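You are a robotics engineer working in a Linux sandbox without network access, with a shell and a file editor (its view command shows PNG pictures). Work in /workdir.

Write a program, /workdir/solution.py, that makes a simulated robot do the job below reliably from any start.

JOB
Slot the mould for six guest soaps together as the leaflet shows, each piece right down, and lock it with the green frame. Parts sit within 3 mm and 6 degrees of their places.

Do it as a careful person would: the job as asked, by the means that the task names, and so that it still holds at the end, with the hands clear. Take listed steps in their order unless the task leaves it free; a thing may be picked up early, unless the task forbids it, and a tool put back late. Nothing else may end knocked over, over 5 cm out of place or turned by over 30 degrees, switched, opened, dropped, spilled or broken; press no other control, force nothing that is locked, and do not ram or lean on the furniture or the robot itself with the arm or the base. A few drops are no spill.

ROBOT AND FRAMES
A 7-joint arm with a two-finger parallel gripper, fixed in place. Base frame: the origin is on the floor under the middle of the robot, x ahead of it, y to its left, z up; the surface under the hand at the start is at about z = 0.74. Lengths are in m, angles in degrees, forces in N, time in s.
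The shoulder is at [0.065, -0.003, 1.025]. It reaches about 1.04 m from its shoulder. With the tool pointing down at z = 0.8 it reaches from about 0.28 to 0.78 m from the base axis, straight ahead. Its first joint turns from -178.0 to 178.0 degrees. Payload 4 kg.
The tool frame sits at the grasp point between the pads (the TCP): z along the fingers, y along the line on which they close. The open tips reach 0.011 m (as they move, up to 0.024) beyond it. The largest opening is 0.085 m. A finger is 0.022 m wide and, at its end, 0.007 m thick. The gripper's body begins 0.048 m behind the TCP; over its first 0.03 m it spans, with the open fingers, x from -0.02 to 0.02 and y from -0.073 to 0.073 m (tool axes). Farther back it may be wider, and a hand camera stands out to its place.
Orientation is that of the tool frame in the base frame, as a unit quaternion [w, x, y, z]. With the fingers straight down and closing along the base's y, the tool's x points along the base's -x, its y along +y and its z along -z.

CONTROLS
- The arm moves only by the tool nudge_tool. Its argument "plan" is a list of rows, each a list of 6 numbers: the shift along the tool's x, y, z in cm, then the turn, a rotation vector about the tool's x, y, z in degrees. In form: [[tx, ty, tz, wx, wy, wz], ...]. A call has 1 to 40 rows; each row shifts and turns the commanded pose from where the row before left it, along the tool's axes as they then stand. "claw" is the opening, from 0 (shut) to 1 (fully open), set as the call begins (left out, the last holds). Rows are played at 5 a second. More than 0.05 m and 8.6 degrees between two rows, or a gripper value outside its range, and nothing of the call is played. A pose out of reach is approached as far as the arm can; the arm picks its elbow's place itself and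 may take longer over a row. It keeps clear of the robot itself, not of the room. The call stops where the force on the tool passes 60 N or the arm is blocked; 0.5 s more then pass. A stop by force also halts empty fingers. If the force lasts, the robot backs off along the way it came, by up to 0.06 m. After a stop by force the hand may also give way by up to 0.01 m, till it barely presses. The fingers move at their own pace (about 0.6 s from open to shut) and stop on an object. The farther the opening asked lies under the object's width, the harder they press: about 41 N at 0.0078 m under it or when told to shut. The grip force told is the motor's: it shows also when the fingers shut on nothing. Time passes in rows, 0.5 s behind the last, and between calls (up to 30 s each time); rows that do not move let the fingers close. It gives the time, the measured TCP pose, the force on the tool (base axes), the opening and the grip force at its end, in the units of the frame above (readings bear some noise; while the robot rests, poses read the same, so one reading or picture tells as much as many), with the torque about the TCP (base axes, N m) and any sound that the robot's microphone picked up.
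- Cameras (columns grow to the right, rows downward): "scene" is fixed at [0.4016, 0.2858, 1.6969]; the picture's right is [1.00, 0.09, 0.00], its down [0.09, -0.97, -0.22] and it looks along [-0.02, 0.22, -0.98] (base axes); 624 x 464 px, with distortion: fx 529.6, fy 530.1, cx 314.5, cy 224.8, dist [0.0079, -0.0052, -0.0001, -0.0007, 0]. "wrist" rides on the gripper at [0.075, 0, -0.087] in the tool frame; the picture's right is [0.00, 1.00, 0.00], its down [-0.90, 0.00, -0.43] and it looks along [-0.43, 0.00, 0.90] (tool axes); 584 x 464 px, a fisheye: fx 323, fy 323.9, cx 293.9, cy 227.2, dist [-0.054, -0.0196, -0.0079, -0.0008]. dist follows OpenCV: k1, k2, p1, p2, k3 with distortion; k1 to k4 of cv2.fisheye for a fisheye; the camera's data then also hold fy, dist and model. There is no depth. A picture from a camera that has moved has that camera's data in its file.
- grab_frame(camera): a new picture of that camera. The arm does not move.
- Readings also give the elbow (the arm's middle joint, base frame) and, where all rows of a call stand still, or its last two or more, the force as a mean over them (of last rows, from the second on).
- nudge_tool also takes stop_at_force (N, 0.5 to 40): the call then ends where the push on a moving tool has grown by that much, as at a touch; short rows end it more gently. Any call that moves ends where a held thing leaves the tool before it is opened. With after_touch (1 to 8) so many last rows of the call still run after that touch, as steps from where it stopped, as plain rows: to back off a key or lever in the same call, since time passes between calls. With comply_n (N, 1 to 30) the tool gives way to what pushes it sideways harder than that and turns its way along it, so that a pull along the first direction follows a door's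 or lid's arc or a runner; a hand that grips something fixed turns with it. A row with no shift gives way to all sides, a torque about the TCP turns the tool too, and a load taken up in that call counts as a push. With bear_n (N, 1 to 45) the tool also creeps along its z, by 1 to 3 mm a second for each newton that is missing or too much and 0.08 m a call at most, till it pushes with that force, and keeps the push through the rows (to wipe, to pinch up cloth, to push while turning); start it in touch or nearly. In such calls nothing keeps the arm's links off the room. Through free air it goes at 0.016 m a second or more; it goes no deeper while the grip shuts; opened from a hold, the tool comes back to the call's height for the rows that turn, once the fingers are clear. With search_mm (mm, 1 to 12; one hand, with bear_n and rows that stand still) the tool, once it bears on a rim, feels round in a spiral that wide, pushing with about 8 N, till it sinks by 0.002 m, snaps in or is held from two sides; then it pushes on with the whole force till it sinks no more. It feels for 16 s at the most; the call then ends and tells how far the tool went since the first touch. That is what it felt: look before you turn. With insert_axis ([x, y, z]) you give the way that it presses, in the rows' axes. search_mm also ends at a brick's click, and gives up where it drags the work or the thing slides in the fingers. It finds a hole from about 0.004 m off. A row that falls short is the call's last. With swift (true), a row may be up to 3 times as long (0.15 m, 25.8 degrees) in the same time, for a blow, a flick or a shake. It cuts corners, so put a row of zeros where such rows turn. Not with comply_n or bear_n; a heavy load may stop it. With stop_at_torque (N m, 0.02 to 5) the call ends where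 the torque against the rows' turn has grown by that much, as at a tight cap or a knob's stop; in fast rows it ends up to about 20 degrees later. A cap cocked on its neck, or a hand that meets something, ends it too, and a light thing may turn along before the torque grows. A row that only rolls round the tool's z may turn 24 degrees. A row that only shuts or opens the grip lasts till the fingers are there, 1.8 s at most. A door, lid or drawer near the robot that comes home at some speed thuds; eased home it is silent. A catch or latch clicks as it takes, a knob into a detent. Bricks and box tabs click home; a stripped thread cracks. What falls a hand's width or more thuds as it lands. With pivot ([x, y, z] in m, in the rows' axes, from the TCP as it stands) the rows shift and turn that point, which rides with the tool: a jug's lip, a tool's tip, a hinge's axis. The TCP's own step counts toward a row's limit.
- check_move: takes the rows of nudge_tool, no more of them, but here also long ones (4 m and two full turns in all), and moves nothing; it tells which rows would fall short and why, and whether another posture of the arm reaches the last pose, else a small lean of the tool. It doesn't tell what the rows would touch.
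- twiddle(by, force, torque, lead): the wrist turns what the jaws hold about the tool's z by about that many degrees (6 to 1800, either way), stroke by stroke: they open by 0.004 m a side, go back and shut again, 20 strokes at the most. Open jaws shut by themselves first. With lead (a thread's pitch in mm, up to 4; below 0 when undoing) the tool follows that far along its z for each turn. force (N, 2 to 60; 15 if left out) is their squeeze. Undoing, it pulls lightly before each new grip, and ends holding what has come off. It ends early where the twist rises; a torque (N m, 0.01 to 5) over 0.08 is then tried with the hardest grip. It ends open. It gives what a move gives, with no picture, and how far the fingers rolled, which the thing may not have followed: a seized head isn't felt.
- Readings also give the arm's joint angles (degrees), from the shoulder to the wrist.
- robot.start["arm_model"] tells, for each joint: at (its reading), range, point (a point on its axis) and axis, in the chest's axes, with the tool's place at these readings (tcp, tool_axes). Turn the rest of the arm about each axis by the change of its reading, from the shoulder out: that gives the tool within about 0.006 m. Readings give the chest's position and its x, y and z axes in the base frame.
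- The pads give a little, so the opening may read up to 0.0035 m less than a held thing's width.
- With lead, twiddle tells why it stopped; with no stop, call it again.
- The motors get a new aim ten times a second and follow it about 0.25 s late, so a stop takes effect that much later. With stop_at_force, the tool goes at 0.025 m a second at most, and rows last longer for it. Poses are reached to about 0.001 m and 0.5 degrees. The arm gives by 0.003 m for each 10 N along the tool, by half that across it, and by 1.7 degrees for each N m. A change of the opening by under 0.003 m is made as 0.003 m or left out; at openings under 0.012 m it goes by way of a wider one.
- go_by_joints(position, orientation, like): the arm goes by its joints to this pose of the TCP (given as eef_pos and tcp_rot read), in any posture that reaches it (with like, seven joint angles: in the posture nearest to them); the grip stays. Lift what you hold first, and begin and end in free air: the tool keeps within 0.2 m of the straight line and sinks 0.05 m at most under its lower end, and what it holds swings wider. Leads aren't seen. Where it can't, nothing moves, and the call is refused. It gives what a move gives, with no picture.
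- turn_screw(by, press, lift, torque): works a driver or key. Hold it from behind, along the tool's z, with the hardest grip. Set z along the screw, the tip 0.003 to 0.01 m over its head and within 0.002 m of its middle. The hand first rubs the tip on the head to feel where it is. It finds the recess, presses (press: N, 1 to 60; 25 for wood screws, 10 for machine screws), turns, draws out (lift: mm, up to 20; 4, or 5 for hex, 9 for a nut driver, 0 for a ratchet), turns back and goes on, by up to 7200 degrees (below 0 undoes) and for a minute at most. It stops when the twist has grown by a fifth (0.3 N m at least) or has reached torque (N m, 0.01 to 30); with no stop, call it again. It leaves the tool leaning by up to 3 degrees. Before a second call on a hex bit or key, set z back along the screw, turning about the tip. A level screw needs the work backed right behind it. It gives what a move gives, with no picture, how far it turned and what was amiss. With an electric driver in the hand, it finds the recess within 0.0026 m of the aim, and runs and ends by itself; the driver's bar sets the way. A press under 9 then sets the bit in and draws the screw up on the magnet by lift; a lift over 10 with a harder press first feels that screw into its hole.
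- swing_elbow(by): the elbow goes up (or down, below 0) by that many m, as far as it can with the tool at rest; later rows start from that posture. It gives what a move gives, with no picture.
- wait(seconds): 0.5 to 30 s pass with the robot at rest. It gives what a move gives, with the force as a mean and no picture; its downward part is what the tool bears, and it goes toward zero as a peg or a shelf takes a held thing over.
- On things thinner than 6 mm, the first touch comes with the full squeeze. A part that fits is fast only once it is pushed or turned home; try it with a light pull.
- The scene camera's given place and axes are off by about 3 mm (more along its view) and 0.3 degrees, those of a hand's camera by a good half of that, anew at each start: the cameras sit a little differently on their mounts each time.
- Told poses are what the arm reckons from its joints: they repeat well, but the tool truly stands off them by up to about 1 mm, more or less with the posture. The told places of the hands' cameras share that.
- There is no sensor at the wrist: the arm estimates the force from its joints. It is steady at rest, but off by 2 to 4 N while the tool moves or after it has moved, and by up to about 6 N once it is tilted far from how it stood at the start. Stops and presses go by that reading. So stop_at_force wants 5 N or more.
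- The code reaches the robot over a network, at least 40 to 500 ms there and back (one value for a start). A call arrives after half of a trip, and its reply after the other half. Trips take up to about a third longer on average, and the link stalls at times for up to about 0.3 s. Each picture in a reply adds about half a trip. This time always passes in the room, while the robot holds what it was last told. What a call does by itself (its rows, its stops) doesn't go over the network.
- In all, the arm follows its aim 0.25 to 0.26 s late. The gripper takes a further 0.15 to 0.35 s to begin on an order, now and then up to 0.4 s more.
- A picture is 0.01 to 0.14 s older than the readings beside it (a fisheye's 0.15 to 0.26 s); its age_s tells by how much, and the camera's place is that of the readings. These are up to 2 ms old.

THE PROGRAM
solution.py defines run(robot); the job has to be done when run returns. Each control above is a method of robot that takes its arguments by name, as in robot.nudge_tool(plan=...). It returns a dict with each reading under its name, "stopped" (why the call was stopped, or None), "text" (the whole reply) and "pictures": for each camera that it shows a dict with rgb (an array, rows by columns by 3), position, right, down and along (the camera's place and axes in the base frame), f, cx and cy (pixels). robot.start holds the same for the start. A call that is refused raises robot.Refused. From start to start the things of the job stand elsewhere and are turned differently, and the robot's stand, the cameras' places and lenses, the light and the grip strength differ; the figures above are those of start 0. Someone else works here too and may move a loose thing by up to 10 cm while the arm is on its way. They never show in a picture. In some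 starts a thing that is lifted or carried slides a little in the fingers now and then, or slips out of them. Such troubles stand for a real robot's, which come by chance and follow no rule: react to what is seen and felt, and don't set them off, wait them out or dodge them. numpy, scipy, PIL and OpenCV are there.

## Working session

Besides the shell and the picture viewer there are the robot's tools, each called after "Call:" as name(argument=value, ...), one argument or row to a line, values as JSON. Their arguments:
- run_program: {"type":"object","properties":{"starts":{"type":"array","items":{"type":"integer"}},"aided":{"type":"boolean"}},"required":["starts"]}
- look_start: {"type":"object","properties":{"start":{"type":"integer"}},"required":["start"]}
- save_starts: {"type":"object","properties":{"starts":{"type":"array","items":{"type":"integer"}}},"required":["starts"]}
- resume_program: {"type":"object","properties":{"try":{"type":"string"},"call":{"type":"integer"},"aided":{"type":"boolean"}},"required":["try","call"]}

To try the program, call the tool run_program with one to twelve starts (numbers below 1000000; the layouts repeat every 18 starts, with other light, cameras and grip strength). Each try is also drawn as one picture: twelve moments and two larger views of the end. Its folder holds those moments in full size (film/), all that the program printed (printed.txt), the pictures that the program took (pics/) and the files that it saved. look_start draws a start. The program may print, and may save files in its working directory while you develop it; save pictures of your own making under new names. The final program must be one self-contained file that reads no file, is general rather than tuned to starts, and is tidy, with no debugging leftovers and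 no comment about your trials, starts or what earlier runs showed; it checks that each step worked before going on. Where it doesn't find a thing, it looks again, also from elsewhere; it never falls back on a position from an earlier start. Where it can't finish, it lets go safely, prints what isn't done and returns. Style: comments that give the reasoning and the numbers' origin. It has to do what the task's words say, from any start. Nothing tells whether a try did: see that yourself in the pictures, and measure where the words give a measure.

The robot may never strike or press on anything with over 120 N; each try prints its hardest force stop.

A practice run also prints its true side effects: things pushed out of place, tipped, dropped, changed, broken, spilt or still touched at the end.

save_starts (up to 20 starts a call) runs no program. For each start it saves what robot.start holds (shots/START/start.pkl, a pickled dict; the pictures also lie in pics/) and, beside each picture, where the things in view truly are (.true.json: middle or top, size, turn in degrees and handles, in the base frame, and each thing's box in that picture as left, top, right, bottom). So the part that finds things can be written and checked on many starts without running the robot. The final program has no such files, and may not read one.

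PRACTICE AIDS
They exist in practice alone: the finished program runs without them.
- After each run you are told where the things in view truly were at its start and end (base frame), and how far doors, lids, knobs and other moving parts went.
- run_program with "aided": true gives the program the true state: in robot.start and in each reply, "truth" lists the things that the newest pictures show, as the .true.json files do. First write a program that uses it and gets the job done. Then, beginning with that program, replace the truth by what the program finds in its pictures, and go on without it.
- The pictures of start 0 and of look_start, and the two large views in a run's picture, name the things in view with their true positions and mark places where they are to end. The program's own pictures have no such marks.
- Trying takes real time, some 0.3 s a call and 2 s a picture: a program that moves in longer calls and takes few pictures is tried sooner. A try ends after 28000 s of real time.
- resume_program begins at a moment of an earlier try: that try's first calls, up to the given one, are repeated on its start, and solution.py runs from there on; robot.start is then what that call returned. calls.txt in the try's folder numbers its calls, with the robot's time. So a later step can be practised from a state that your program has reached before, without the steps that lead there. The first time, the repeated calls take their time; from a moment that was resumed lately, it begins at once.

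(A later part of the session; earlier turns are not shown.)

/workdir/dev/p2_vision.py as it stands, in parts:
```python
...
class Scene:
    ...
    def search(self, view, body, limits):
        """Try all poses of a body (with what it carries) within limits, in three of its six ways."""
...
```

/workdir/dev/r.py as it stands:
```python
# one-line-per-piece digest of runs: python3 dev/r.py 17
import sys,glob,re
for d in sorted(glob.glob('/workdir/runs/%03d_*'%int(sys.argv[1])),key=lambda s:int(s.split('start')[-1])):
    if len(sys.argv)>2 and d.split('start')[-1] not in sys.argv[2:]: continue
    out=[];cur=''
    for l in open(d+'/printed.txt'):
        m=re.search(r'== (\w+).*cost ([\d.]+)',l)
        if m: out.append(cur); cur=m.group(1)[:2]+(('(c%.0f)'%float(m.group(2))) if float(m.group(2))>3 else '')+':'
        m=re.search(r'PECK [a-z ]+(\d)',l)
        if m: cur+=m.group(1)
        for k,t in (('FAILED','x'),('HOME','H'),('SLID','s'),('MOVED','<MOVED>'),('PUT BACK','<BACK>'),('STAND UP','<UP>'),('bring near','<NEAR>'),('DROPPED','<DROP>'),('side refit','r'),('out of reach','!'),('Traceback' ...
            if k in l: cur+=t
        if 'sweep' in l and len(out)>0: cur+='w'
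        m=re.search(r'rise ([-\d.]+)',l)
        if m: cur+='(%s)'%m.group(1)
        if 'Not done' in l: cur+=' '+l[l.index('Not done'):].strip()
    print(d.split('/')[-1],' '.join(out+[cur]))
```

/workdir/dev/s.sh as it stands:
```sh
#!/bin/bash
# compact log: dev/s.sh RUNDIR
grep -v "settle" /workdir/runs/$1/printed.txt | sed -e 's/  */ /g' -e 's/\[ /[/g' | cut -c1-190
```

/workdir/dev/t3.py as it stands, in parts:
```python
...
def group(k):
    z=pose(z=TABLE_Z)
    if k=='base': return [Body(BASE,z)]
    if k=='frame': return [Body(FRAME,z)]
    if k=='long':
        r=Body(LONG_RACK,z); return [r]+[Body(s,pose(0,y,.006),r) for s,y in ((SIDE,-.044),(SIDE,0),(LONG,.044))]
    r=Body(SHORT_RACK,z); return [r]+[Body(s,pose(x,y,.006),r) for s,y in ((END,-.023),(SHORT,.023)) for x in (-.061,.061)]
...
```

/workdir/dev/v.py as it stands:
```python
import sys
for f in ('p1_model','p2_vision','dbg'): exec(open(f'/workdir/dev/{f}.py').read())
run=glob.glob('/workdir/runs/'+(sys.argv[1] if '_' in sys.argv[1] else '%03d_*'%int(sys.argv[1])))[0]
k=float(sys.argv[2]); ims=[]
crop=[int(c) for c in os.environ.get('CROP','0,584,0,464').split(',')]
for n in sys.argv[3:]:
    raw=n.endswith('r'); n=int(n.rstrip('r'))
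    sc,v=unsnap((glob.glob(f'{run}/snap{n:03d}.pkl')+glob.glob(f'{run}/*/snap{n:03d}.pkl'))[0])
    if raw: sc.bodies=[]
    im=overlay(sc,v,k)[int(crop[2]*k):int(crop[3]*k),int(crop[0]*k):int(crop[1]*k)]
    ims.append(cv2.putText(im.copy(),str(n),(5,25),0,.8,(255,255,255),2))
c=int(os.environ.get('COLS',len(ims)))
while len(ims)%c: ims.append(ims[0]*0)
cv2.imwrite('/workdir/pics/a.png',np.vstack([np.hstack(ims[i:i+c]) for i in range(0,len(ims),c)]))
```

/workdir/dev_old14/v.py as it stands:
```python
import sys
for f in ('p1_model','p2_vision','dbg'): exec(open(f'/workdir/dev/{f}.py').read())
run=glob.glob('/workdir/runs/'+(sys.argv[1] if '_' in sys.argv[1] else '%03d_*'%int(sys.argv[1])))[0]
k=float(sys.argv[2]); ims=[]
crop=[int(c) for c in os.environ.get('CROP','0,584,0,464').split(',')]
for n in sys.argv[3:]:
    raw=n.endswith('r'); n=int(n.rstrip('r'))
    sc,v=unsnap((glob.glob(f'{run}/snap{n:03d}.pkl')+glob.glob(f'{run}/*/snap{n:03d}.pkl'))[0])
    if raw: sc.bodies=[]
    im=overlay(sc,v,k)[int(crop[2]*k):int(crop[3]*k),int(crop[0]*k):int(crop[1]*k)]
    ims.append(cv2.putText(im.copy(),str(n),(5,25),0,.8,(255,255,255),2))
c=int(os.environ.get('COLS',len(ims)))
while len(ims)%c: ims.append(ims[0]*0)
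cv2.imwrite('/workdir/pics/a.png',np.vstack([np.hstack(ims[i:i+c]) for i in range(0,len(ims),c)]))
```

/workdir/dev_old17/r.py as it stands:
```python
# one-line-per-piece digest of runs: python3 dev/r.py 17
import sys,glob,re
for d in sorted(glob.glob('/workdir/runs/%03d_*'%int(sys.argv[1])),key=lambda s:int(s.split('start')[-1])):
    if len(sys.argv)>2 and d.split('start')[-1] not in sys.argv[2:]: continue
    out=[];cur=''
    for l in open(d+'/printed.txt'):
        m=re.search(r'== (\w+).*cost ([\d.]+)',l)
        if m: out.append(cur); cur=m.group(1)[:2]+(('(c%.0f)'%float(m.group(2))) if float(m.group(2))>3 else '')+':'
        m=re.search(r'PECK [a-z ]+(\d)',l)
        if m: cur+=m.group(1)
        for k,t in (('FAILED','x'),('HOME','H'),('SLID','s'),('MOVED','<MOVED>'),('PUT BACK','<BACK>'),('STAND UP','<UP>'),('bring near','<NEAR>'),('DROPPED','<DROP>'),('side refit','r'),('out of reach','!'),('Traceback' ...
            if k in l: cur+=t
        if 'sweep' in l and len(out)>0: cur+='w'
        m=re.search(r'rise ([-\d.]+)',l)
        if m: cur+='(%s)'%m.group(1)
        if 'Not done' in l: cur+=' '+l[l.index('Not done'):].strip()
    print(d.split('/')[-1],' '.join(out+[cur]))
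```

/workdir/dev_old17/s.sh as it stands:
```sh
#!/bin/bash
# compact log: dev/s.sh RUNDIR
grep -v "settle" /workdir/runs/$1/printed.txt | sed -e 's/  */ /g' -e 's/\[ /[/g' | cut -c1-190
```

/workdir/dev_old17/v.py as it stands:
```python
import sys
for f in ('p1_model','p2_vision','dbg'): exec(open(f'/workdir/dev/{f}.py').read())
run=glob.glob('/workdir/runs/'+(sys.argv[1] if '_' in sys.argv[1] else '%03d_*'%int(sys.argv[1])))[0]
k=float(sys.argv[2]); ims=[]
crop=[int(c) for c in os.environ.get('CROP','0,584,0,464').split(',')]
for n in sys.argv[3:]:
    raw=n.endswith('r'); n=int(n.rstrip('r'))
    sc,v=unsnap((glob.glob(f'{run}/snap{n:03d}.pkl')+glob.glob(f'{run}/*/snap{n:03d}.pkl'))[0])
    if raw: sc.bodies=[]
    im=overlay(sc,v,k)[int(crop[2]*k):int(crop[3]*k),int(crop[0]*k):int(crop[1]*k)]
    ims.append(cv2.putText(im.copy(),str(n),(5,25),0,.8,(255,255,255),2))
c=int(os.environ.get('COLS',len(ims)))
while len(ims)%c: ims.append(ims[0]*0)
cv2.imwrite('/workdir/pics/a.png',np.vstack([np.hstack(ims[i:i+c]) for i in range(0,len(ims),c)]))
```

```bash
cd /workdir; python3 dev/r.py 18; grep -h "bring near\|pushed\|SLID" runs/018_*/printed.txt | cut -c1-140; CROP=0,584,0,464 COLS=2 python3 dev/v.py 018_start8 1.5 73r 74r
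```

```text
018_start0  si:01H(0.1)<NEAR>r si:01H(0.5) en:01H01Hr(0.5)<UP> en:01H(1.4) sh:01H(0.0) sh:01Hs(-0.0) lo(c6):r01r2H(0.6) fr:01H(-0.0)
018_start1  si:01H(0.4)<NEAR> si:01H(0.5) en:01H(1.0) en:s01rHrr(1.0) sh:01sH(0.5) sh:01Hs(0.2) lo:012H(0.5) fr:01H(0.2)
018_start8  si:01H(0.1)<NEAR>r si:01H(0.6) en:01H(0.1)<NEAR> en:s01H(0.7) sh:01H(0.6) sh:s01H(0.4) lo:<DROP>
018_start12  si:01H(0.7)<NEAR>r si(c73):01H(1.2) en:01H(1.1) en:01H(-0.1) sh:01H(0.5) sh(c6):01sHsr(-0.2) lo:012Hr012H01x0x012H(0.7) fr:0r1Hr(-0.1)
      [snap 15]       [snap 16] bring near [-19.2  -23.05] room to frame 0.005
      pushed [-0.87 -0.27]
      pushed [-0.49  0.19]
      pushed [-0.18  0.07]
      pushed [-0.11  0.05]
      pushed [-0.07  0.05]
   held ['0.52', '0.77'] [  0.01   0.19 -12.64  -0.     0.32  -0.19] w 0.0039 T:[-0.4 -0.3 12.5] tilt 0 SLID
      [snap 15]       [snap 16] bring near [-28.42 -28.15] room to frame 0.006
      pushed [-0.17 -0.04]
   held ['0.74', '0.72'] [ 0.02  0.1  -3.65 -0.    0.02 -0.02] w 0.0080 T:[-0.7  0.1 -0.4] tilt 0 SLID
      pushed [-0.57 -0.02]
   held ['0.71', '0.87'] [  0.01   0.28 -13.47  -0.     0.27   0.18] w 0.0040 T:[-0.  -0.1 13.7] tilt 0 SLID
      pushed [-0.17 -0.02]
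      pushed [0.46 0.05]
   held ['0.66', '0.77'] [  0.27   0.28 -14.88  -0.     2.23   0.14] w 0.0040 T:[-2.3  0.1 14.2] tilt 0 SLID
      [snap 17]       [snap 18] bring near [-71.29 -62.79] room to frame -0.057
      pushed [-0.49 -0.2 ]
      pushed [-0.1   0.01]
      pushed [0.03 0.11]
   held ['0.68', '0.79'] [ -0.51   0.22 -12.96  -0.    -1.55   0.04] w 0.0041 T:[ 1.3 -0.8 12.8] tilt 0 SLID
      pushed [-0.55  0.18]
   held ['0.55', '0.69'] [ 0.23  0.19 -7.11 -0.    1.33  0.13] w 0.0041 T:[ 0.3  0.3 19.5] tilt 1 SLID
      [snap 15]       [snap 16] bring near [-30.45 -33.13] room to frame -0.008
      pushed [-0.12 -0.34]
      [snap 38]       [snap 39] bring near [-3.38 -3.69] room to frame 0.010
   held ['0.16', '0.77'] [-0.24  0.12 -5.99 -0.01  0.07  0.2 ] w 0.0079 T:[-0.1 -0.3 -0.6] tilt 0 SLID
      pushed [-0.81 -0.39]
      pushed [ 0.15 -0.35]
   held ['0.71', '0.92'] [-0.11  0.22 -3.99 -0.01 -0.39  0.17] w 0.0040 T:[-0.4 -0.5  0.4] tilt 0 SLID
      pushed [ 0.51 -0.06]
```

View /workdir/pics/a.png

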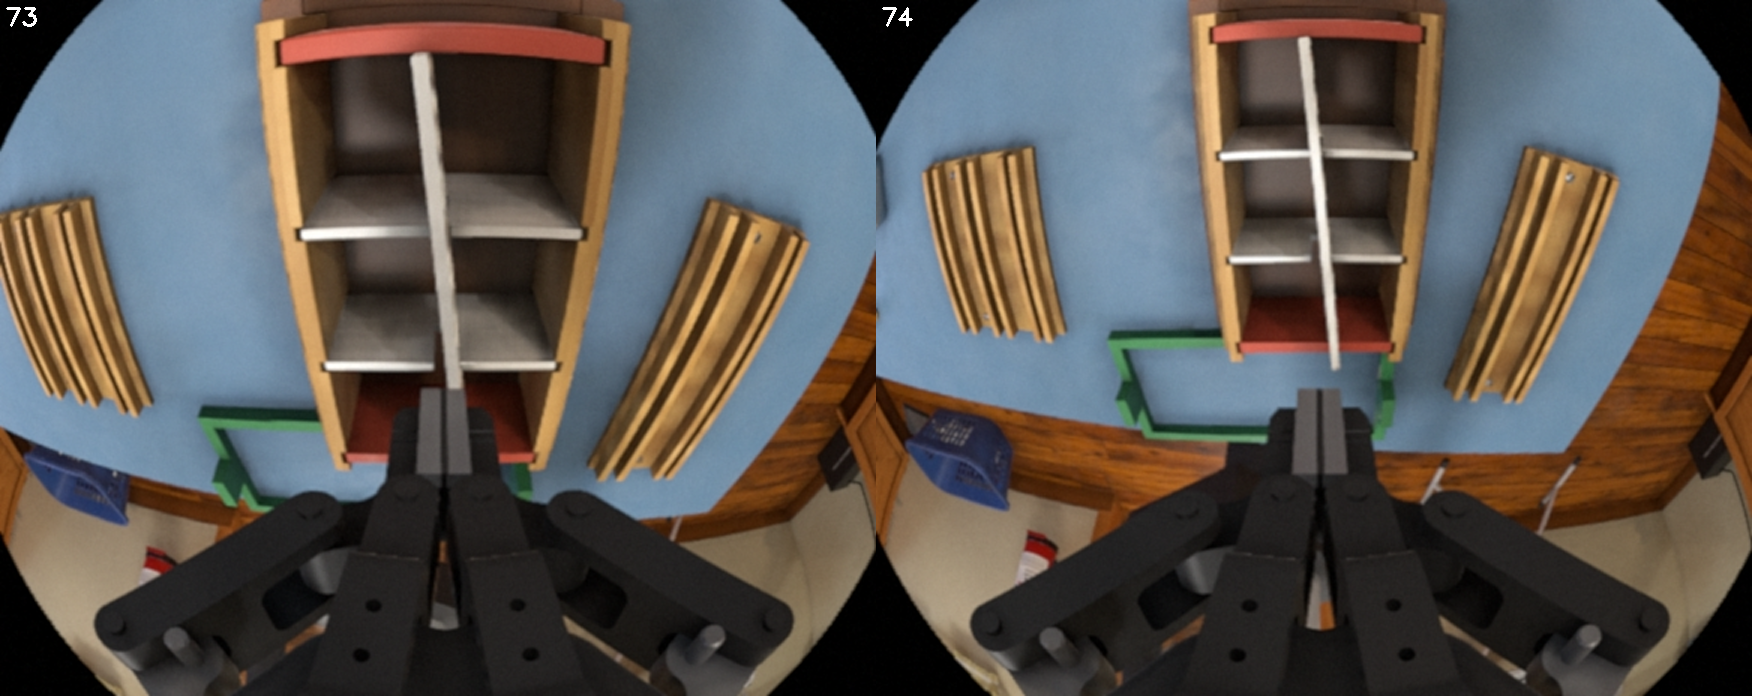

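```bash
cd /workdir; dev/s.sh 018_start12 | awk '/== long/{f=1} /== frame/{f=0} f' | cut -c1-150; echo; dev/s.sh 018_start0 | awk '/== end/{n++} n==1' | cut -c1-150; tail -12 runs/018_start8/calls.txt; grep -B3 -A1 SLID runs/015_start13/printed.txt | grep -v settle | cut -c1-100
```

```text
 [snap 70] [snap 71] == long divider cost 0.1 clock 411.6
 spot long divider match 0.89 [-0.98 0.66 0.07 0.43 -0.01 0.04] T:[1.1 -0.7 0.7] tilt 0
 [snap 72] width 0.0041 33.0 [0.2, 1.6, 0.7]
 held ['0.84', '0.87'] [0.27 0.26 0.65 -0. -0. -0.11] w 0.0041 T:[1.3 -0.5 -0. ] tilt 0 
 [snap 73] seen x [-0.02 0.47] y [0.09 -0.57] z [72.89 72.34] F [-0.2, 1.0, 1.1] drift [0.31 -0.19 -0.79 -0.13]
 held ['0.82', '0.89'] [0.2 0.25 0.68 -0. -0. -0.11] w 0.0041 T:[1.1 0.4 -0.6] tilt 3 
 [snap 74] seen x [-0.87 0.41] y [0.2 -0.18] z [50.87 59.34] F [1.3, 0.9, 1.1] drift [0.37 -0.69 -0.84 -0.03]
PECK long divider 0 [0, 0, 0] [-1.2 0. 0. ]
 held ['0.62', '0.88'] [0.97 0.23 1.09 -0. 0.49 -0.12] w 0.0041 T:[0.2 0.4 -0.8] tilt 3 
 [snap 75] seen x [-1.43 -0.64] y [0.21 -0.54] z [43.84 50.9 ] F [0.2, 1.1, 2.3] drift [0.22 -0.42 -0.93 -0.06]
PECK long divider 1 [0, 0, 0] [1.2 0. 0. ]
 held ['0.75', '0.91'] [-0.35 0.23 -1.38 -0. -1.86 -0.11] w 0.0041 T:[2.4 -0.4 2. ] tilt 0 
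 [snap 76] seen x [1.49 2.24] y [-0.08 -0.27] z [36.29 42.96] F [0.1, 0.6, -0.4] drift [0.08 -0.53 -1. -0.14]
PECK long divider 2 [0, 0, 0] [0. 0. 0.]
 held ['0.69', '0.48'] [-0.04 0.24 -0.05 -0. -0.05 -0.09] w 0.0041 T:[2.8 -0.7 1.5] tilt 2 
 [snap 77] seen x [1.17 1.78] y [-0.12 0.12] z [17.76 18.01] F [0.5, 0.8, 0.2] drift [0.44 -0.16 -0.67 -0.32]
HOME long divider
 held ['0.50', '0.72'] [0.15 0.27 1.12 -0. 0.88 -0.04] w 0.0041 T:[1.9 -0.4 0.5] tilt 2 
 [snap 78] seen x [1.66 2.14] y [0.13 -0.43] z [2.94 0.86] F [1.5, 2.2, 4.9] drift [0.1 -0.37 -0.62 -0.08]
 held ['0.72', '0.71'] [-0.07 0.24 0.03 -0. -0.09 -0.07] w 0.0041 T:[2.3 0.2 1.7] tilt 1 
 side refit 0.38 [1. -0.04 -0.07 -0.69 -0.01 0.07]
 [snap 79] seen x [0.78 0.97] y [-0.07 -0.63] z [70.58 73.03] F [0.6, 0.6, -0.1] drift [0.04 -0.14 -0.7 -0.27]
 held ['0.70', '0.65'] [-0.05 0.24 0. -0. -0.07 -0.08] w 0.0041 T:[2.7 -0. 1.8] tilt 1 
 [snap 80] seen x [-0.12 0.24] y [-0.17 0.6 ] z [51.14 58.37] F [-0.6, 0.5, -0.3] drift [0.03 -0.17 -0.78 -0.34]
PECK long divider 0 [0, 0, 0] [-1.2 0. 0. ]
 held ['0.70', '0.68'] [-0.05 0.23 0.04 -0. -0.06 -0.08] w 0.0041 T:[2.6 -0.4 1.6] tilt 1 
 [snap 81] seen x [-0.6 -0.14] y [-0.11 -0.41] z [42.83 51.25] F [-0.8, 0.8, 0.4] drift [-0.01 -0.26 -0.76 -0.45]
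PECK long divider 1 [0, 0, 0] [1.2 0. 0. ]
 held ['0.85', '0.68'] [0. 0.24 -0. -0. -0.09 -0.08] w 0.0041 T:[2.3 -0.4 1.2] tilt 2 
 [snap 82] seen x [1.32 1.67] y [-0.6 -0.54] z [42.29 42.93] F [-0.1, 2.4, 0.0] drift [-0.03 -0.38 -0.7 -0.56]
PECK long divider 2 [0, 0, 0] [0. 0. 0.]
 held ['0.53', '0.50'] [-0.04 0.24 0.05 -0. -0.06 -0.08] w 0.0041 T:[3.1 0.1 1.1] tilt 2 
 [snap 83] seen x [1.56 1.97] y [-1.05 -0.06] z [17.96 18.53] F [2.2, 2.9, 0.7] drift [-0.07 -0.47 -0.78 -0.66]
HOME long divider
 held ['0.50', '0.71'] [0.15 0.27 1.09 -0. 0.87 -0.12] w 0.0041 T:[2. -0.4 0.5] tilt 2 
 [snap 84] seen x [2.1 2.62] y [1.55 -1.67] z [3.34 1.39] F [3.1, 3.1, 3.9] drift [-0.17 -0.67 -1.83 0.23]
 held ['0.71', '0.72'] [-0.05 0.25 0.04 -0. -0.08 -0.09] w 0.0041 T:[2.8 -0.1 1.5] tilt 1 
 [snap 85] seen x [0.96 1.26] y [-0.04 -0.38] z [69.59 72.75] F [0.8, 0.9, 0.6] drift [0.13 -0.13 -1.94 0.25]
 held ['0.69', '0.68'] [-0.05 0.24 0.03 -0. -0.07 -0.08] w 0.0041 T:[2.7 -0.5 1.2] tilt 1 
 [snap 86] seen x [-0.84 -0.38] y [-0.19 -0.72] z [50.42 58.79] F [0.5, 1.3, 1.1] drift [0.18 -0.06 -1.92 0.18]
PECK long divider 0 [0, 0, 0] [-1.2 0. 0. ]
 held ['0.70', '0.59'] [-0.07 0.23 0.04 -0. -0.08 -0.08] w 0.0041 T:[2.6 -0.4 1.1] tilt 1 
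 [snap 87] seen x [-0.85 -0.31] y [-0.47 -0.76] z [41.32 49.79] F [0.4, 0.7, 0.8] drift [0.16 -0.16 -1.59 -0.01]
PECK long divider 1 [0, 0, 0] [1.2 0. 0. ]
 held ['0.73', '0.80'] [0.09 0.24 2.38 -0. -0.09 -0.16] w 0.0041 T:[2.7 -0.4 -0.6] tilt 1 
 [snap 88] seen x [0.28 0.4 ] y [-0.47 -0.36] z [45.88 48.49] F [1.6, 1.6, 5.2] drift [0.07 -0.02 -1.54 -0.03]
 FAILED
 held ['0.69', '0.63'] [0.03 0.25 0.1 -0. 0.03 -0.12] w 0.0041 T:[2.2 -0.1 -1.1] tilt 3 
 [snap 89] seen x [-1.08 -0.82] y [-0.29 -0.15] z [50.54 58.86] F [-0.1, 1.9, 0.0] drift [0.16 0.1 -1.39 -0.14]
PECK long divider 0 [0, 1, 0] [-1.2 0. 0. ]
 held ['0.72', '0.87'] [1.33 0.25 0.84 -0. 0.99 -0.1 ] w 0.0041 T:[0.8 -0.4 -1.5] tilt 3 
 [snap 90] seen x [-2.18 -1.73] y [-0.42 -0.06] z [44.48 50.03] F [0.6, 2.8, -0.2] drift [0.09 -0.26 -1.21 -0.27]
 FAILED
 held ['0.71', '0.85'] [1.38 0.24 0.76 -0. 0.95 -0.12] w 0.0041 T:[0.2 -0.1 -1.5] tilt 4 
 [snap 91] seen x [-1.65 -1.26] y [-0.28 0.29] z [49.84 58.63] F [0.2, 1.4, 0.4] drift [0.07 -0.1 -1.05 -0.34]
PECK long divider 0 [1, 1, 0] [-1.5 0.4 0.4]
 held ['0.69', '0.85'] [1.42 0.24 -0.88 -0. -0.35 -0.11] w 0.0041 T:[1. 0.2 -0.3] tilt 4 
 [snap 92] seen x [-1.6 -0.82] y [-0.2 0.75] z [38.52 51.34] F [-0.4, 1.1, -0.5] drift [0.08 -0.2 -0.87 -0.38]
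PECK long divider 1 [1, 1, 0] [1.5 0.4 0.8]
 held ['0.93', '0.93'] [0.03 0.26 0.13 -0. 0.03 -0.1 ] w 0.0041 T:[2.6 -0.3 -0.9] tilt 1 
 [snap 93] seen x [3.09 3.73] y [0.03 -0.22] z [44.21 43.03] F [0.4, 1.7, -0.3] drift [0.2 -0.43 -0.64 -0.51]
PECK long divider 2 [1, 1, 0] [0. 0. 0.]
 held ['0.77', '0.85'] [-0.08 0.23 0.03 -0. -0.11 -0.11] w 0.0041 T:[2.7 -0.1 -1.3] tilt 0 
 [snap 94] seen x [1.78 2.24] y [-0.13 -0.1 ] z [17.64 18.14] F [3.1, 4.1, 1.1] drift [0.11 -0.35 -0.44 -0.55]
HOME long divider
 held ['0.60', '0.61'] [0. 0.26 0.11 -0. -0.01 -0.11] w 0.0041 T:[2.6 0.6 -1.6] tilt 0 
 [snap 95] seen x [1.77 2.49] y [-0.22 -0.96] z [0.9 1.35] F [2.1, 2.6, 4.0] drift [0.11 -0.61 -0.96 -0.15]
 [snap 96] CHECK long divider match ['0.96', '0.89'] [1.37 0.47 0.62 0.12 -0.08 -0.61] rise 0.7 lean [-0.12 0.45] T:[-0.4 -0.2 -0.9] tilt 0

 [snap 26] [snap 27] == end cost 0.2 clock 156.1
 spot end match 0.90 [0.37 0.19 0.38 -0.25 -0.11 -0.25] T:[-0.2 -0.3 -0.4] tilt 0
 [snap 28] width 0.0082 40.9 [-0.8, 0.1, 1.4]
 held ['0.77', '0.77'] [-0.03 0.03 -0.08 0. 0.15 -0.29] w 0.0082 T:[-0.4 0.2 -0.4] tilt 0 
 [snap 29] seen x [-0.41 -0.21] y [-0.86 -0.09] z [71.71 71.44] F [-0.2, 0.6, -0.3] drift [-0.15 -0.33 -0.75 0.22]
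 held ['0.65', '0.65'] [0.03 0.11 0.08 -0. -0.12 -0.16] w 0.0082 T:[0.2 -0.2 0. ] tilt 5 
 [snap 30] seen x [-0.18 1.05] y [-0.39 -0.74] z [51.3 60.22] F [-0.1, -1.2, 0.9] drift [0.63 -0.16 -0.63 0.31]
PECK end 0 [0, 0] [-0.45 0. 0. ]
 held ['0.71', '0.70'] [-0.04 0.05 0.11 -0. -0.09 -0.27] w 0.0082 T:[-0.1 0.4 0.4] tilt 5 
 [snap 31] seen x [-0.53 0.57] y [0.17 -0.05] z [43.17 52.03] F [-0.6, 0.3, 1.6] drift [0.71 0.06 -0.67 0.37]
PECK end 1 [0, 0] [0.45 0. 0. ]
 held ['0.71', '0.73'] [0.12 0.03 -0.12 -0. -0.23 -0.3 ] w 0.0082 T:[0. -0.1 0.2] tilt 0 
 [snap 32] seen x [-0.67 -0.72] y [0.21 0.47] z [42.19 42.35] F [0.2, -0.8, 0.3] drift [-0.26 -0.21 -0.5 0.25]
 held ['0.70', '0.70'] [-0.04 0.02 -0.08 -0. -0.09 -0.3 ] w 0.0082 T:[-0.2 0.6 0. ] tilt 0 
 [snap 33] seen x [0.03 -0.32] y [0.23 0.4 ] z [36.3 36.23] F [-0.6, 0.1, 1.4] drift [-0.24 0.11 -0.6 0.19]
 pushed [-0.87 -0.27]
HOME end
 held ['0.70', '0.73'] [-0.04 0.05 -0.04 -0. -0.08 -0.35] w 0.0082 T:[-0.1 0.5 -0.2] tilt 0 
 [snap 34] seen x [0.13 1. ] y [0.12 0.31] z [8.94 8.96] F [0.1, -0.6, 0.3] drift [0.31 -0.55 -0.57 0.16]
 held ['0.76', '0.76'] [-0.05 0.06 -0.05 0. 0.16 -0.23] w 0.0082 T:[0.3 -0.1 -0.3] tilt 0 
 [snap 35] seen x [-1.1 -0.85] y [-0.36 -0.14] z [72.66 72.21] F [0.8, 0.3, 1.3] drift [-0.17 -0.42 -0.51 0.16]
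 held ['0.66', '0.67'] [0.14 0.04 -0.12 0. -0.07 -0.25] w 0.0082 T:[0.2 0.1 -0.3] tilt 6 
 [snap 36] seen x [-0.83 0.95] y [0.66 -0.3 ] z [50.76 59.71] F [-1.1, 0.4, 1.1] drift [0.76 -0.58 -0.59 0.33]
PECK end 0 [0, 0] [-0.45 0. 0. ]
 held ['0.68', '0.68'] [-0.04 0.03 0.08 -0. -0.09 -0.3 ] w 0.0082 T:[0.4 0.6 0.2] tilt 5 
 [snap 37] seen x [0.01 2.06] y [0.24 0.02] z [42.7 51.33] F [-1.2, -1.3, 1.4] drift [0.55 -1.07 -0.56 0.63]
PECK end 1 [0, 0] [0.45 0. 0. ]
 held ['0.76', '0.76'] [-0.2 0.02 0.07 -0. 0.03 -0.29] w 0.0082 T:[0.2 -0.1 -0.2] tilt 0 
 [snap 38] seen x [-0.15 0.39] y [0.1 0.48] z [41.74 41.1 ] F [0.2, -0.6, 0.1] drift [-0.37 -0.89 -0.9 0.48]
 held ['0.71', '0.73'] [-0.05 0.02 -0.01 -0. -0.11 -0.3 ] w 0.0082 T:[-0.2 -0.1 0.3] tilt 0 
 [snap 39] seen x [0.28 1.33] y [-0.34 0.34] z [35.31 34.91] F [0.3, 0.1, 0.9] drift [0.27 -0.76 -0.63 0.45]
 pushed [-0.49 0.19]
HOME end
 held ['0.71', '0.71'] [-0.07 0.01 0.01 -0. -0.16 -0.34] w 0.0082 T:[0.5 -0.1 -0. ] tilt 0 
 [snap 40] seen x [0.39 1.63] y [-0.23 -0.3 ] z [7.82 8.03] F [0.6, -0.5, 1.2] drift [0.41 -0.82 -0.76 0.38]
 side refit 0.11 [0.5 0.46 -0.03 7.93 -0.02 -0. ]
 [snap 41] CHECK end match ['0.85', '0.97'] [-0.46 0.78 0.23 0.41 0.37 -0.53] rise 0.5 lean [0.56 6.59] T:[0.6 0. -0.6] tilt 0
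 [snap 42] [snap 43] STAND UP
272 432.4 s nudge_tool
273 434.1 s nudge_tool
274 437.4 s nudge_tool
275 438.6 s wait
276 438.9 s grab_frame
277 440.2 s wait
278 440.4 s grab_frame
279 441.8 s wait
280 442.1 s grab_frame
281 443.7 s nudge_tool
282 445.0 s wait
283 445.2 s grab_frame
      [snap 7] == side cost 0.9 clock 63.6
   spot side match 0.93 [ 0.24 -0.01 -0.02 -0.27 -0.01 -0.05] T:[-1.8  1.6 -0.7] tilt 0
      [snap 8]    width 0.0128 39.2 [-0.4, -0.4, 0.2]
   held ['0.54', '0.90', '0.90'] [ 0.01  0.09 -6.34 -0.03 -0.25  0.14] w 0.0128 T:[-2.2 -1.   0.3] t
--
      [snap 15]       [snap 16] == side cost 1.5 clock 112.0
   spot side match 0.88 [-0.28 -0.03 -0.28 -0.34 -0.01  0.01] T:[-1.6  2.  -0.5] tilt 0
      [snap 17]    width 0.0128 39.1 [0.8, -0.2, 1.9]
   held ['0.68', '0.87', '0.86'] [ 0.2   0.09 -4.27 -0.03 -0.21  0.1 ] w 0.0128 T:[ 1.   0.1 -0.5] t
--
      [snap 24]       [snap 25] == end cost 0.2 clock 157.9
   spot end match 0.88 [-0.31  0.19  0.07 -0.3  -0.01  0.16] T:[-0.8  1.9 -0.8] tilt 0
      [snap 26]    width 0.0080 38.3 [0.1, 0.0, 1.2]
   held ['0.67', '0.72', '0.72'] [ 0.45 -0.03 -6.88 -0.   -0.38  0.04] w 0.0080 T:[-0.5  1.6  0. ] t
```

```bash
cd /workdir; cat > dev/t11.py <<'EOF'
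import re,glob,numpy as np
np.set_printoptions(suppress=True,precision=1,linewidth=170)
def arr(s): return np.array([float(v) for v in re.findall(r'-?\d+\.?\d*(?:e-?\d+)?',s)])
rows={}
for d in sorted(glob.glob('/workdir/runs/01[5-9]_*')+glob.glob('/workdir/runs/0[2-9][0-9]_*')):
    L=[l for l in open(d+'/printed.txt')]; prev=None; tag=None; stop=False
    for i,l in enumerate(L):
        if 'stopped:' in l: stop=True
        m=re.search(r'(PECK|HOME) (\w+)( divider)? ?(\d)?',l)
        if m: tag=(m.group(1),m.group(2),m.group(4))
        m=re.search(r'seen x \[(.*?)\] y \[(.*?)\] z \[(.*?)\] F \[(.*?)\] drift \[(.*?)\]',l)
        if m:
            F=arr(m.group(4)); z=arr(m.group(3))
            if tag:
                failed='FAILED' in L[i+1]
                rows.setdefault((tag[0],tag[1],failed),[]).append((F[2]-prev[2],stop,arr(m.group(1)).mean()+arr(m.group(5))[:2].mean(),z.max()))
            prev=F; tag=None; stop=False
for k in sorted(rows):
    r=rows[k]; print(k,len(r),np.sort([x[0] for x in r]) if k[2] or k[0]=='HOME' else np.sort([x[0] for x in r])[-8:],'stops',sum(x[1] for x in r))
    if k[0]=='HOME': print('     x',np.sort([x[2] for x in r]),'\n     z',np.sort([x[3] for x in r]))
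EOF
python3 dev/t11.py; python3 - <<'EOF'
import pickle,numpy as np
s=pickle.load(open('/workdir/shots/0/start.pkl','rb')); print(s['arm_model'])
EOF
```

```text
('HOME', 'end', False) 21 [-1.1 -0.8 -0.8 -0.6 -0.1  0.1  0.3  0.4  0.8  1.4  2.1  2.4  3.1  3.5  3.5  4.   5.3  6.6  7.1 14.8 18.2] stops 1
     x [-2.7 -2.2 -2.1 -2.1 -2.1 -1.9 -0.5 -0.2 -0.   0.   0.2  0.3  0.4  0.5  0.5  0.6  0.7  0.8  0.8  1.3  3.2] 
     z [-1.  -0.8 -0.7 -0.5  1.3  1.3  2.3  2.4  2.5  6.2  7.2  7.2  7.3  7.5  7.6  7.6  7.9  7.9  8.   9.   9. ]
('HOME', 'frame', False) 5 [2.  2.2 2.4 4.2 4.7] stops 0
     x [-0.8 -0.4 -0.3 -0.1  0.3] 
     z [0.1 0.2 0.6 0.7 0.8]
('HOME', 'long', False) 7 [2.6 2.9 3.2 4.  4.2 4.5 4.7] stops 0
     x [-1.  -0.5 -0.1  1.   1.8  1.9  1.9] 
     z [0.2 0.3 0.5 0.7 1.4 2.9 3.3]
('HOME', 'short', False) 13 [-1.  -0.7  0.1  0.2  0.3  0.3  0.4  1.4  3.2  3.5  5.2  5.4  5.5] stops 0
     x [-1.1 -0.6 -0.2 -0.  -0.   0.   0.1  0.3  0.5  0.6  0.7  0.9  1.9] 
     z [-6.2 -5.6  0.1  0.2  0.4  0.5  0.6  3.1  6.4  6.6  6.9  7.3  7.8]
('HOME', 'side', False) 20 [2.4 2.5 2.7 2.8 2.8 2.9 2.9 3.  3.  3.1 3.1 3.1 3.2 3.7 4.  4.2 4.3 4.6 5.2 5.7] stops 0
     x [-0.4 -0.4 -0.3 -0.2 -0.1  0.   0.   0.1  0.1  0.2  0.2  0.2  0.2  0.2  0.3  0.4  0.4  0.5  0.5  0.6] 
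     z [-0.2 -0.2 -0.1 -0.1 -0.1 -0.1 -0.  -0.   0.   0.1  0.1  0.1  0.2  0.2  0.2  0.3  0.3  0.5  0.5  0.6]
('PECK', 'end', False) 99 [1.5 1.6 1.7 1.9 2.2 4.3 4.9 6.2] stops 0
('PECK', 'end', True) 68 [-5.2 -2.  -1.6 -1.5 -1.5 -1.4 -1.3 -1.2 -1.2 -1.2 -1.2 -1.1 -1.1 -1.1 -1.1 -1.  -0.9 -0.9 -0.9 -0.8 -0.8 -0.8 -0.7 -0.7 -0.7 -0.6 -0.5 -0.5 -0.5 -0.5 -0.4 -0.4 -0.4
 -0.4 -0.3 -0.3 -0.3 -0.3 -0.2 -0.2 -0.1  0.   0.1  0.2  0.2  0.3  0.3  0.3  0.5  0.6  0.8  1.1  1.1  1.2  1.5  1.7  3.6  3.9  4.2  5.1  5.2  5.2  5.4  5.4  5.5  6.4
  6.7  6.7] stops 3
('PECK', 'frame', False) 10 [-1.  -0.4 -0.4  0.   0.1  0.2  0.3  0.7] stops 0
('PECK', 'long', False) 22 [0.6 0.7 0.7 1.  1.2 1.2 1.4 1.5] stops 0
('PECK', 'long', True) 2 [-0.2  4.4] stops 0
('PECK', 'short', False) 26 [0.1 0.2 0.2 0.3 0.4 0.5 1.  1.1] stops 0
('PECK', 'side', False) 41 [1.  1.1 1.2 1.2 1.5 1.5 1.7 1.9] stops 0
('PECK', 'side', True) 5 [2.5 2.9 3.8 5.3 6. ] stops 0
{'at': [60.13, 26.09, -0.06, 83.9, 0.02, 70.0, 119.84], 'range': [[-175.0, 175.0], [-126.0, 126.0], [-175.0, 175.0], [2.0, 145.0], [-175.0, 175.0], [-117.0, 117.0], [-175.0, 175.0]], 'point': [[0.06, 0.0, -0.1284], [0.0647, -0.0027, 0.0], [0.1163, 0.0744, 0.1889], [0.1568, 0.1578, 0.3779], [0.2486, 0.3309, 0.3067], [0.2979, 0.4174, 0.2704], [0.2978, 0.4175, 0.103]], 'axis': [[0.0, 0.0, 1.0], [-0.8672, 0.498, 0.0], [-0.219, -0.3813, -0.8981], [-0.8677, 0.4971, 0.0005], [-0.4671, -0.8155, 0.3418], [-0.8677, 0.497, 0.0002], [0.0001, -0.0002, 1.0]], 'slides': [False, False, False, False, False, False, False], 'tcp': [0.2978, 0.4175, -0.0391], 'tool_axes': [[-1.0, -0.0006, 0.0001], [-0.0006, 1.0, 0.0002], [-0.0001, 0.0002, -1.0]]}
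```

```bash
cd /workdir; for d in runs/01[3-8]_*; do echo $d $(grep -c sweep $d/printed.txt) $(grep -h "settle" $d/printed.txt | python3 -c "
import sys,re
o=[]
for l in sys.stdin:
    m=re.search(r'settle (\S+).*match ([\d.]+) moved \[(.*)\]',l); v=[float(x) for x in m.group(3).split()]
    if abs(v[0])+abs(v[1])>5 or float(m.group(2))<0.55: o.append('%s:%s:%.0f'%(m.group(1),m.group(2),(v[0]**2+v[1]**2)**.5))
print(*o)"); done; grep -rn "check_move" dev/*.py | head; sed -n 1,60p dev/exp.py | head -80
```

```text
runs/013_start13 4 rack:0.95:5 base:0.48:0
runs/014_start13 4 rack:0.94:6
runs/014_start4 4 base:0.99:7 frame:0.99:5 rack:0.98:6
runs/015_start13 4 rack:0.95:5
runs/015_start4 4 base:0.99:7 frame:0.99:6 rack:0.93:6 base:0.83:5
runs/016_start2 10 base:0.99:5 frame:0.98:5 rack:0.93:8 rack:0.87:5 base:0.49:1 base:0.48:0 base:0.42:10 base:0.45:2 base:0.54:5
runs/016_start4 4 base:0.99:7 frame:0.99:6 rack:0.95:5 rack:0.96:6 base:0.48:1 base:0.49:0 base:0.42:0 base:0.54:0 base:0.45:0 base:0.52:0 base:0.44:0 base:0.47:0 base:0.47:0 base:0.38:3 base:0.54:0 base:0.52:0 base:0.47:0 base:0.51:0 base:0.53:0 base:0.50:0 base:0.54:1 base:0.52:0 base:0.53:0 base:0.53:0 base:0.54:0 base:0.54:0 base:0.53:2
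runs/016_start5 6 base:0.99:11 frame:0.99:9 rack:0.93:13 rack:0.89:10 base:0.51:1 base:0.48:0 base:0.48:0 base:0.43:0 base:0.44:0 base:0.54:0 base:0.54:2 base:0.50:0 base:0.48:0 base:0.52:1 base:0.51:1 base:0.43:0 base:0.53:0 base:0.50:1 base:0.53:1
runs/016_start6 4 frame:0.99:6 rack:0.98:6 rack:0.92:7 base:0.39:3
runs/017_start4 4 base:0.98:5 frame:0.98:5 rack:0.95:6
runs/017_start5 6 base:0.99:11 frame:0.99:9 rack:0.93:13 rack:0.83:9
runs/018_start0 4 base:0.99:5 frame:0.97:5 rack:0.93:12 rack:0.92:4
runs/018_start1 4 base:0.99:9 frame:0.98:7 rack:0.91:8 rack:0.84:7
runs/018_start12 6 base:1.00:7 frame:0.96:5 rack:0.18:4 rack:0.04:15 rack:0.95:9 rack:0.97:6 base:0.54:1
runs/018_start8 4 base:0.99:7 frame:0.98:6 rack:0.92:7 rack:0.96:6
LOG=[]
def truth(robot,n): return [t for t in robot.start['truth'] if t['name']==n]
def run(robot):
    arm=Arm(robot); sc=Scene()
    tb=truth(robot,'mould base')[0]; ts=truth(robot,'mould side')
    base=Body(BASE,pose(*tb['centre'][:2],.74,tb['yaw']))
    sides=[Body(SIDE,pose(*t['centre'][:2],.746,t['yaw'])@pose(y=0.0025)) for t in ts]
    tl=truth(robot,'long divider')[0]
    sc.bodies=[base]+sides+[Body(LONG,pose(*tl['centre'][:2],.746,-135)),Body(LONG_RACK,raised(sides[1].local,-.006))]
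    V=[]
    for h in (0,90,180):
        arm.travel(pose(*(base.local[:2,3]*0.9),0.88,h-45)@FLIP,claw=1.0); V.append(arm.look())
    sc.search(V[0],base,.006,2)
    sl=sc.fit(V,{base:spread(5,5,1,.05,.05,3)},mount=spread(2,2,2,.2,.2,.2),slack=spread(.15,.15,.15,.02,.02,.02),radii=(5,4,3,2,1.5,1.5))
    print('mount',mmdeg(sc.mount),'base',mmdeg(gap(pose(*tb['centre'][:2],.74,tb['yaw']),base.local)))
    s=sides[1]; G=pose(0,-.0025,.055,yaw=180)@FLIP
    arm.travel(raised(s.local@G,.04),claw=.4); v=arm.look()
    sc.fit([v],{b:spread(3,3,1,.3,.1,1) for b in sc.bodies[1:]})
    arm.move(raised(s.local@G,.01),s.local@G); arm.grip(0); v=arm.look()
    H=inv(v.tool)@s.local; H=pose(H[0,3],0.0025,H[2,3],yaw=180,roll=180)
    s.parent=HAND; s.local=H.copy()
    cands=[base.local@pose(yaw=a)@pose(0,-.0464,.008) for a in (0,180)]
    a=0 if arm.spare(cands[0]@G)>arm.spare(cands[1]@G) else 180
    slot=pose(yaw=a)@pose(0,-.0464,.008)
    B0=base.local.copy()
    def see(tag):
        v=arm.look(); sc.search(v,base,.004,1.5); s.local=H.copy(); sc.search(v,s,.002,.5)
        sc.fit([v],{base:(spread(5,5,1,.1,.1,3),B0),s:(spread(5,1,5,.03,5,1),H)})
        print(tag,'piece in slot',mmdeg(gap(base.local@slot,s.world(v.tool))),'hand',mmdeg(gap(H,s.local)),'base',mmdeg(gap(B0,base.local))[[0,1,5]],'F',arm.reading['wrist_force'],arm.reading['wrist_torque'],arm.reading['stopped'])
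    def at(x=0,y=0,z=0,yaw=0,pitch=0): return base.local@slot@pose(x*MM,y*MM,z*MM,yaw,pitch)@inv(s.local)
    arm.move(raised(arm.tool,.05)); arm.travel(at(z=20)); see('hover')
    for y in (0,1.0,-1.0,1.6,-1.6):
        arm.move(at(y=y,z=10)); see(f'-- y {y} above'); arm.move(arm.tool@pose(z=0.004),step=.002); see('pressed'); arm.move(at(z=12))
    for name,o in (('y',dict(y=1.8)),('y',dict(y=-1.8)),('yaw',dict(yaw=1)),('x',dict(x=1.8))):
        arm.move(at(z=9.5,**o)); see(f'-- search {o}')
        arm.play([STILL]*3,bear_n=8,search_mm=3); print([l for l in arm.reading['text'].split('\n') if not l.startswith(('chest','elbow','joint','tcp','eef','wrist','width','grip'))]); see('after'); arm.move(at(z=14)); see('up')
    arm.move(at(z=9.5)); arm.play([STILL]*3,bear_n=8,search_mm=3); see('in')
    arm.move(at(z=1)); see('eased')
    d=-base.local[:2,3]/np.linalg.norm(base.local[:2,3])*0.06
    arm.move(pose(*d)@arm.tool,step=.005); base.local=pose(*d)@base.local; B0=base.local.copy(); see('dragged')
    arm.grip(.03); arm.move(raised(arm.tool,.08))
```

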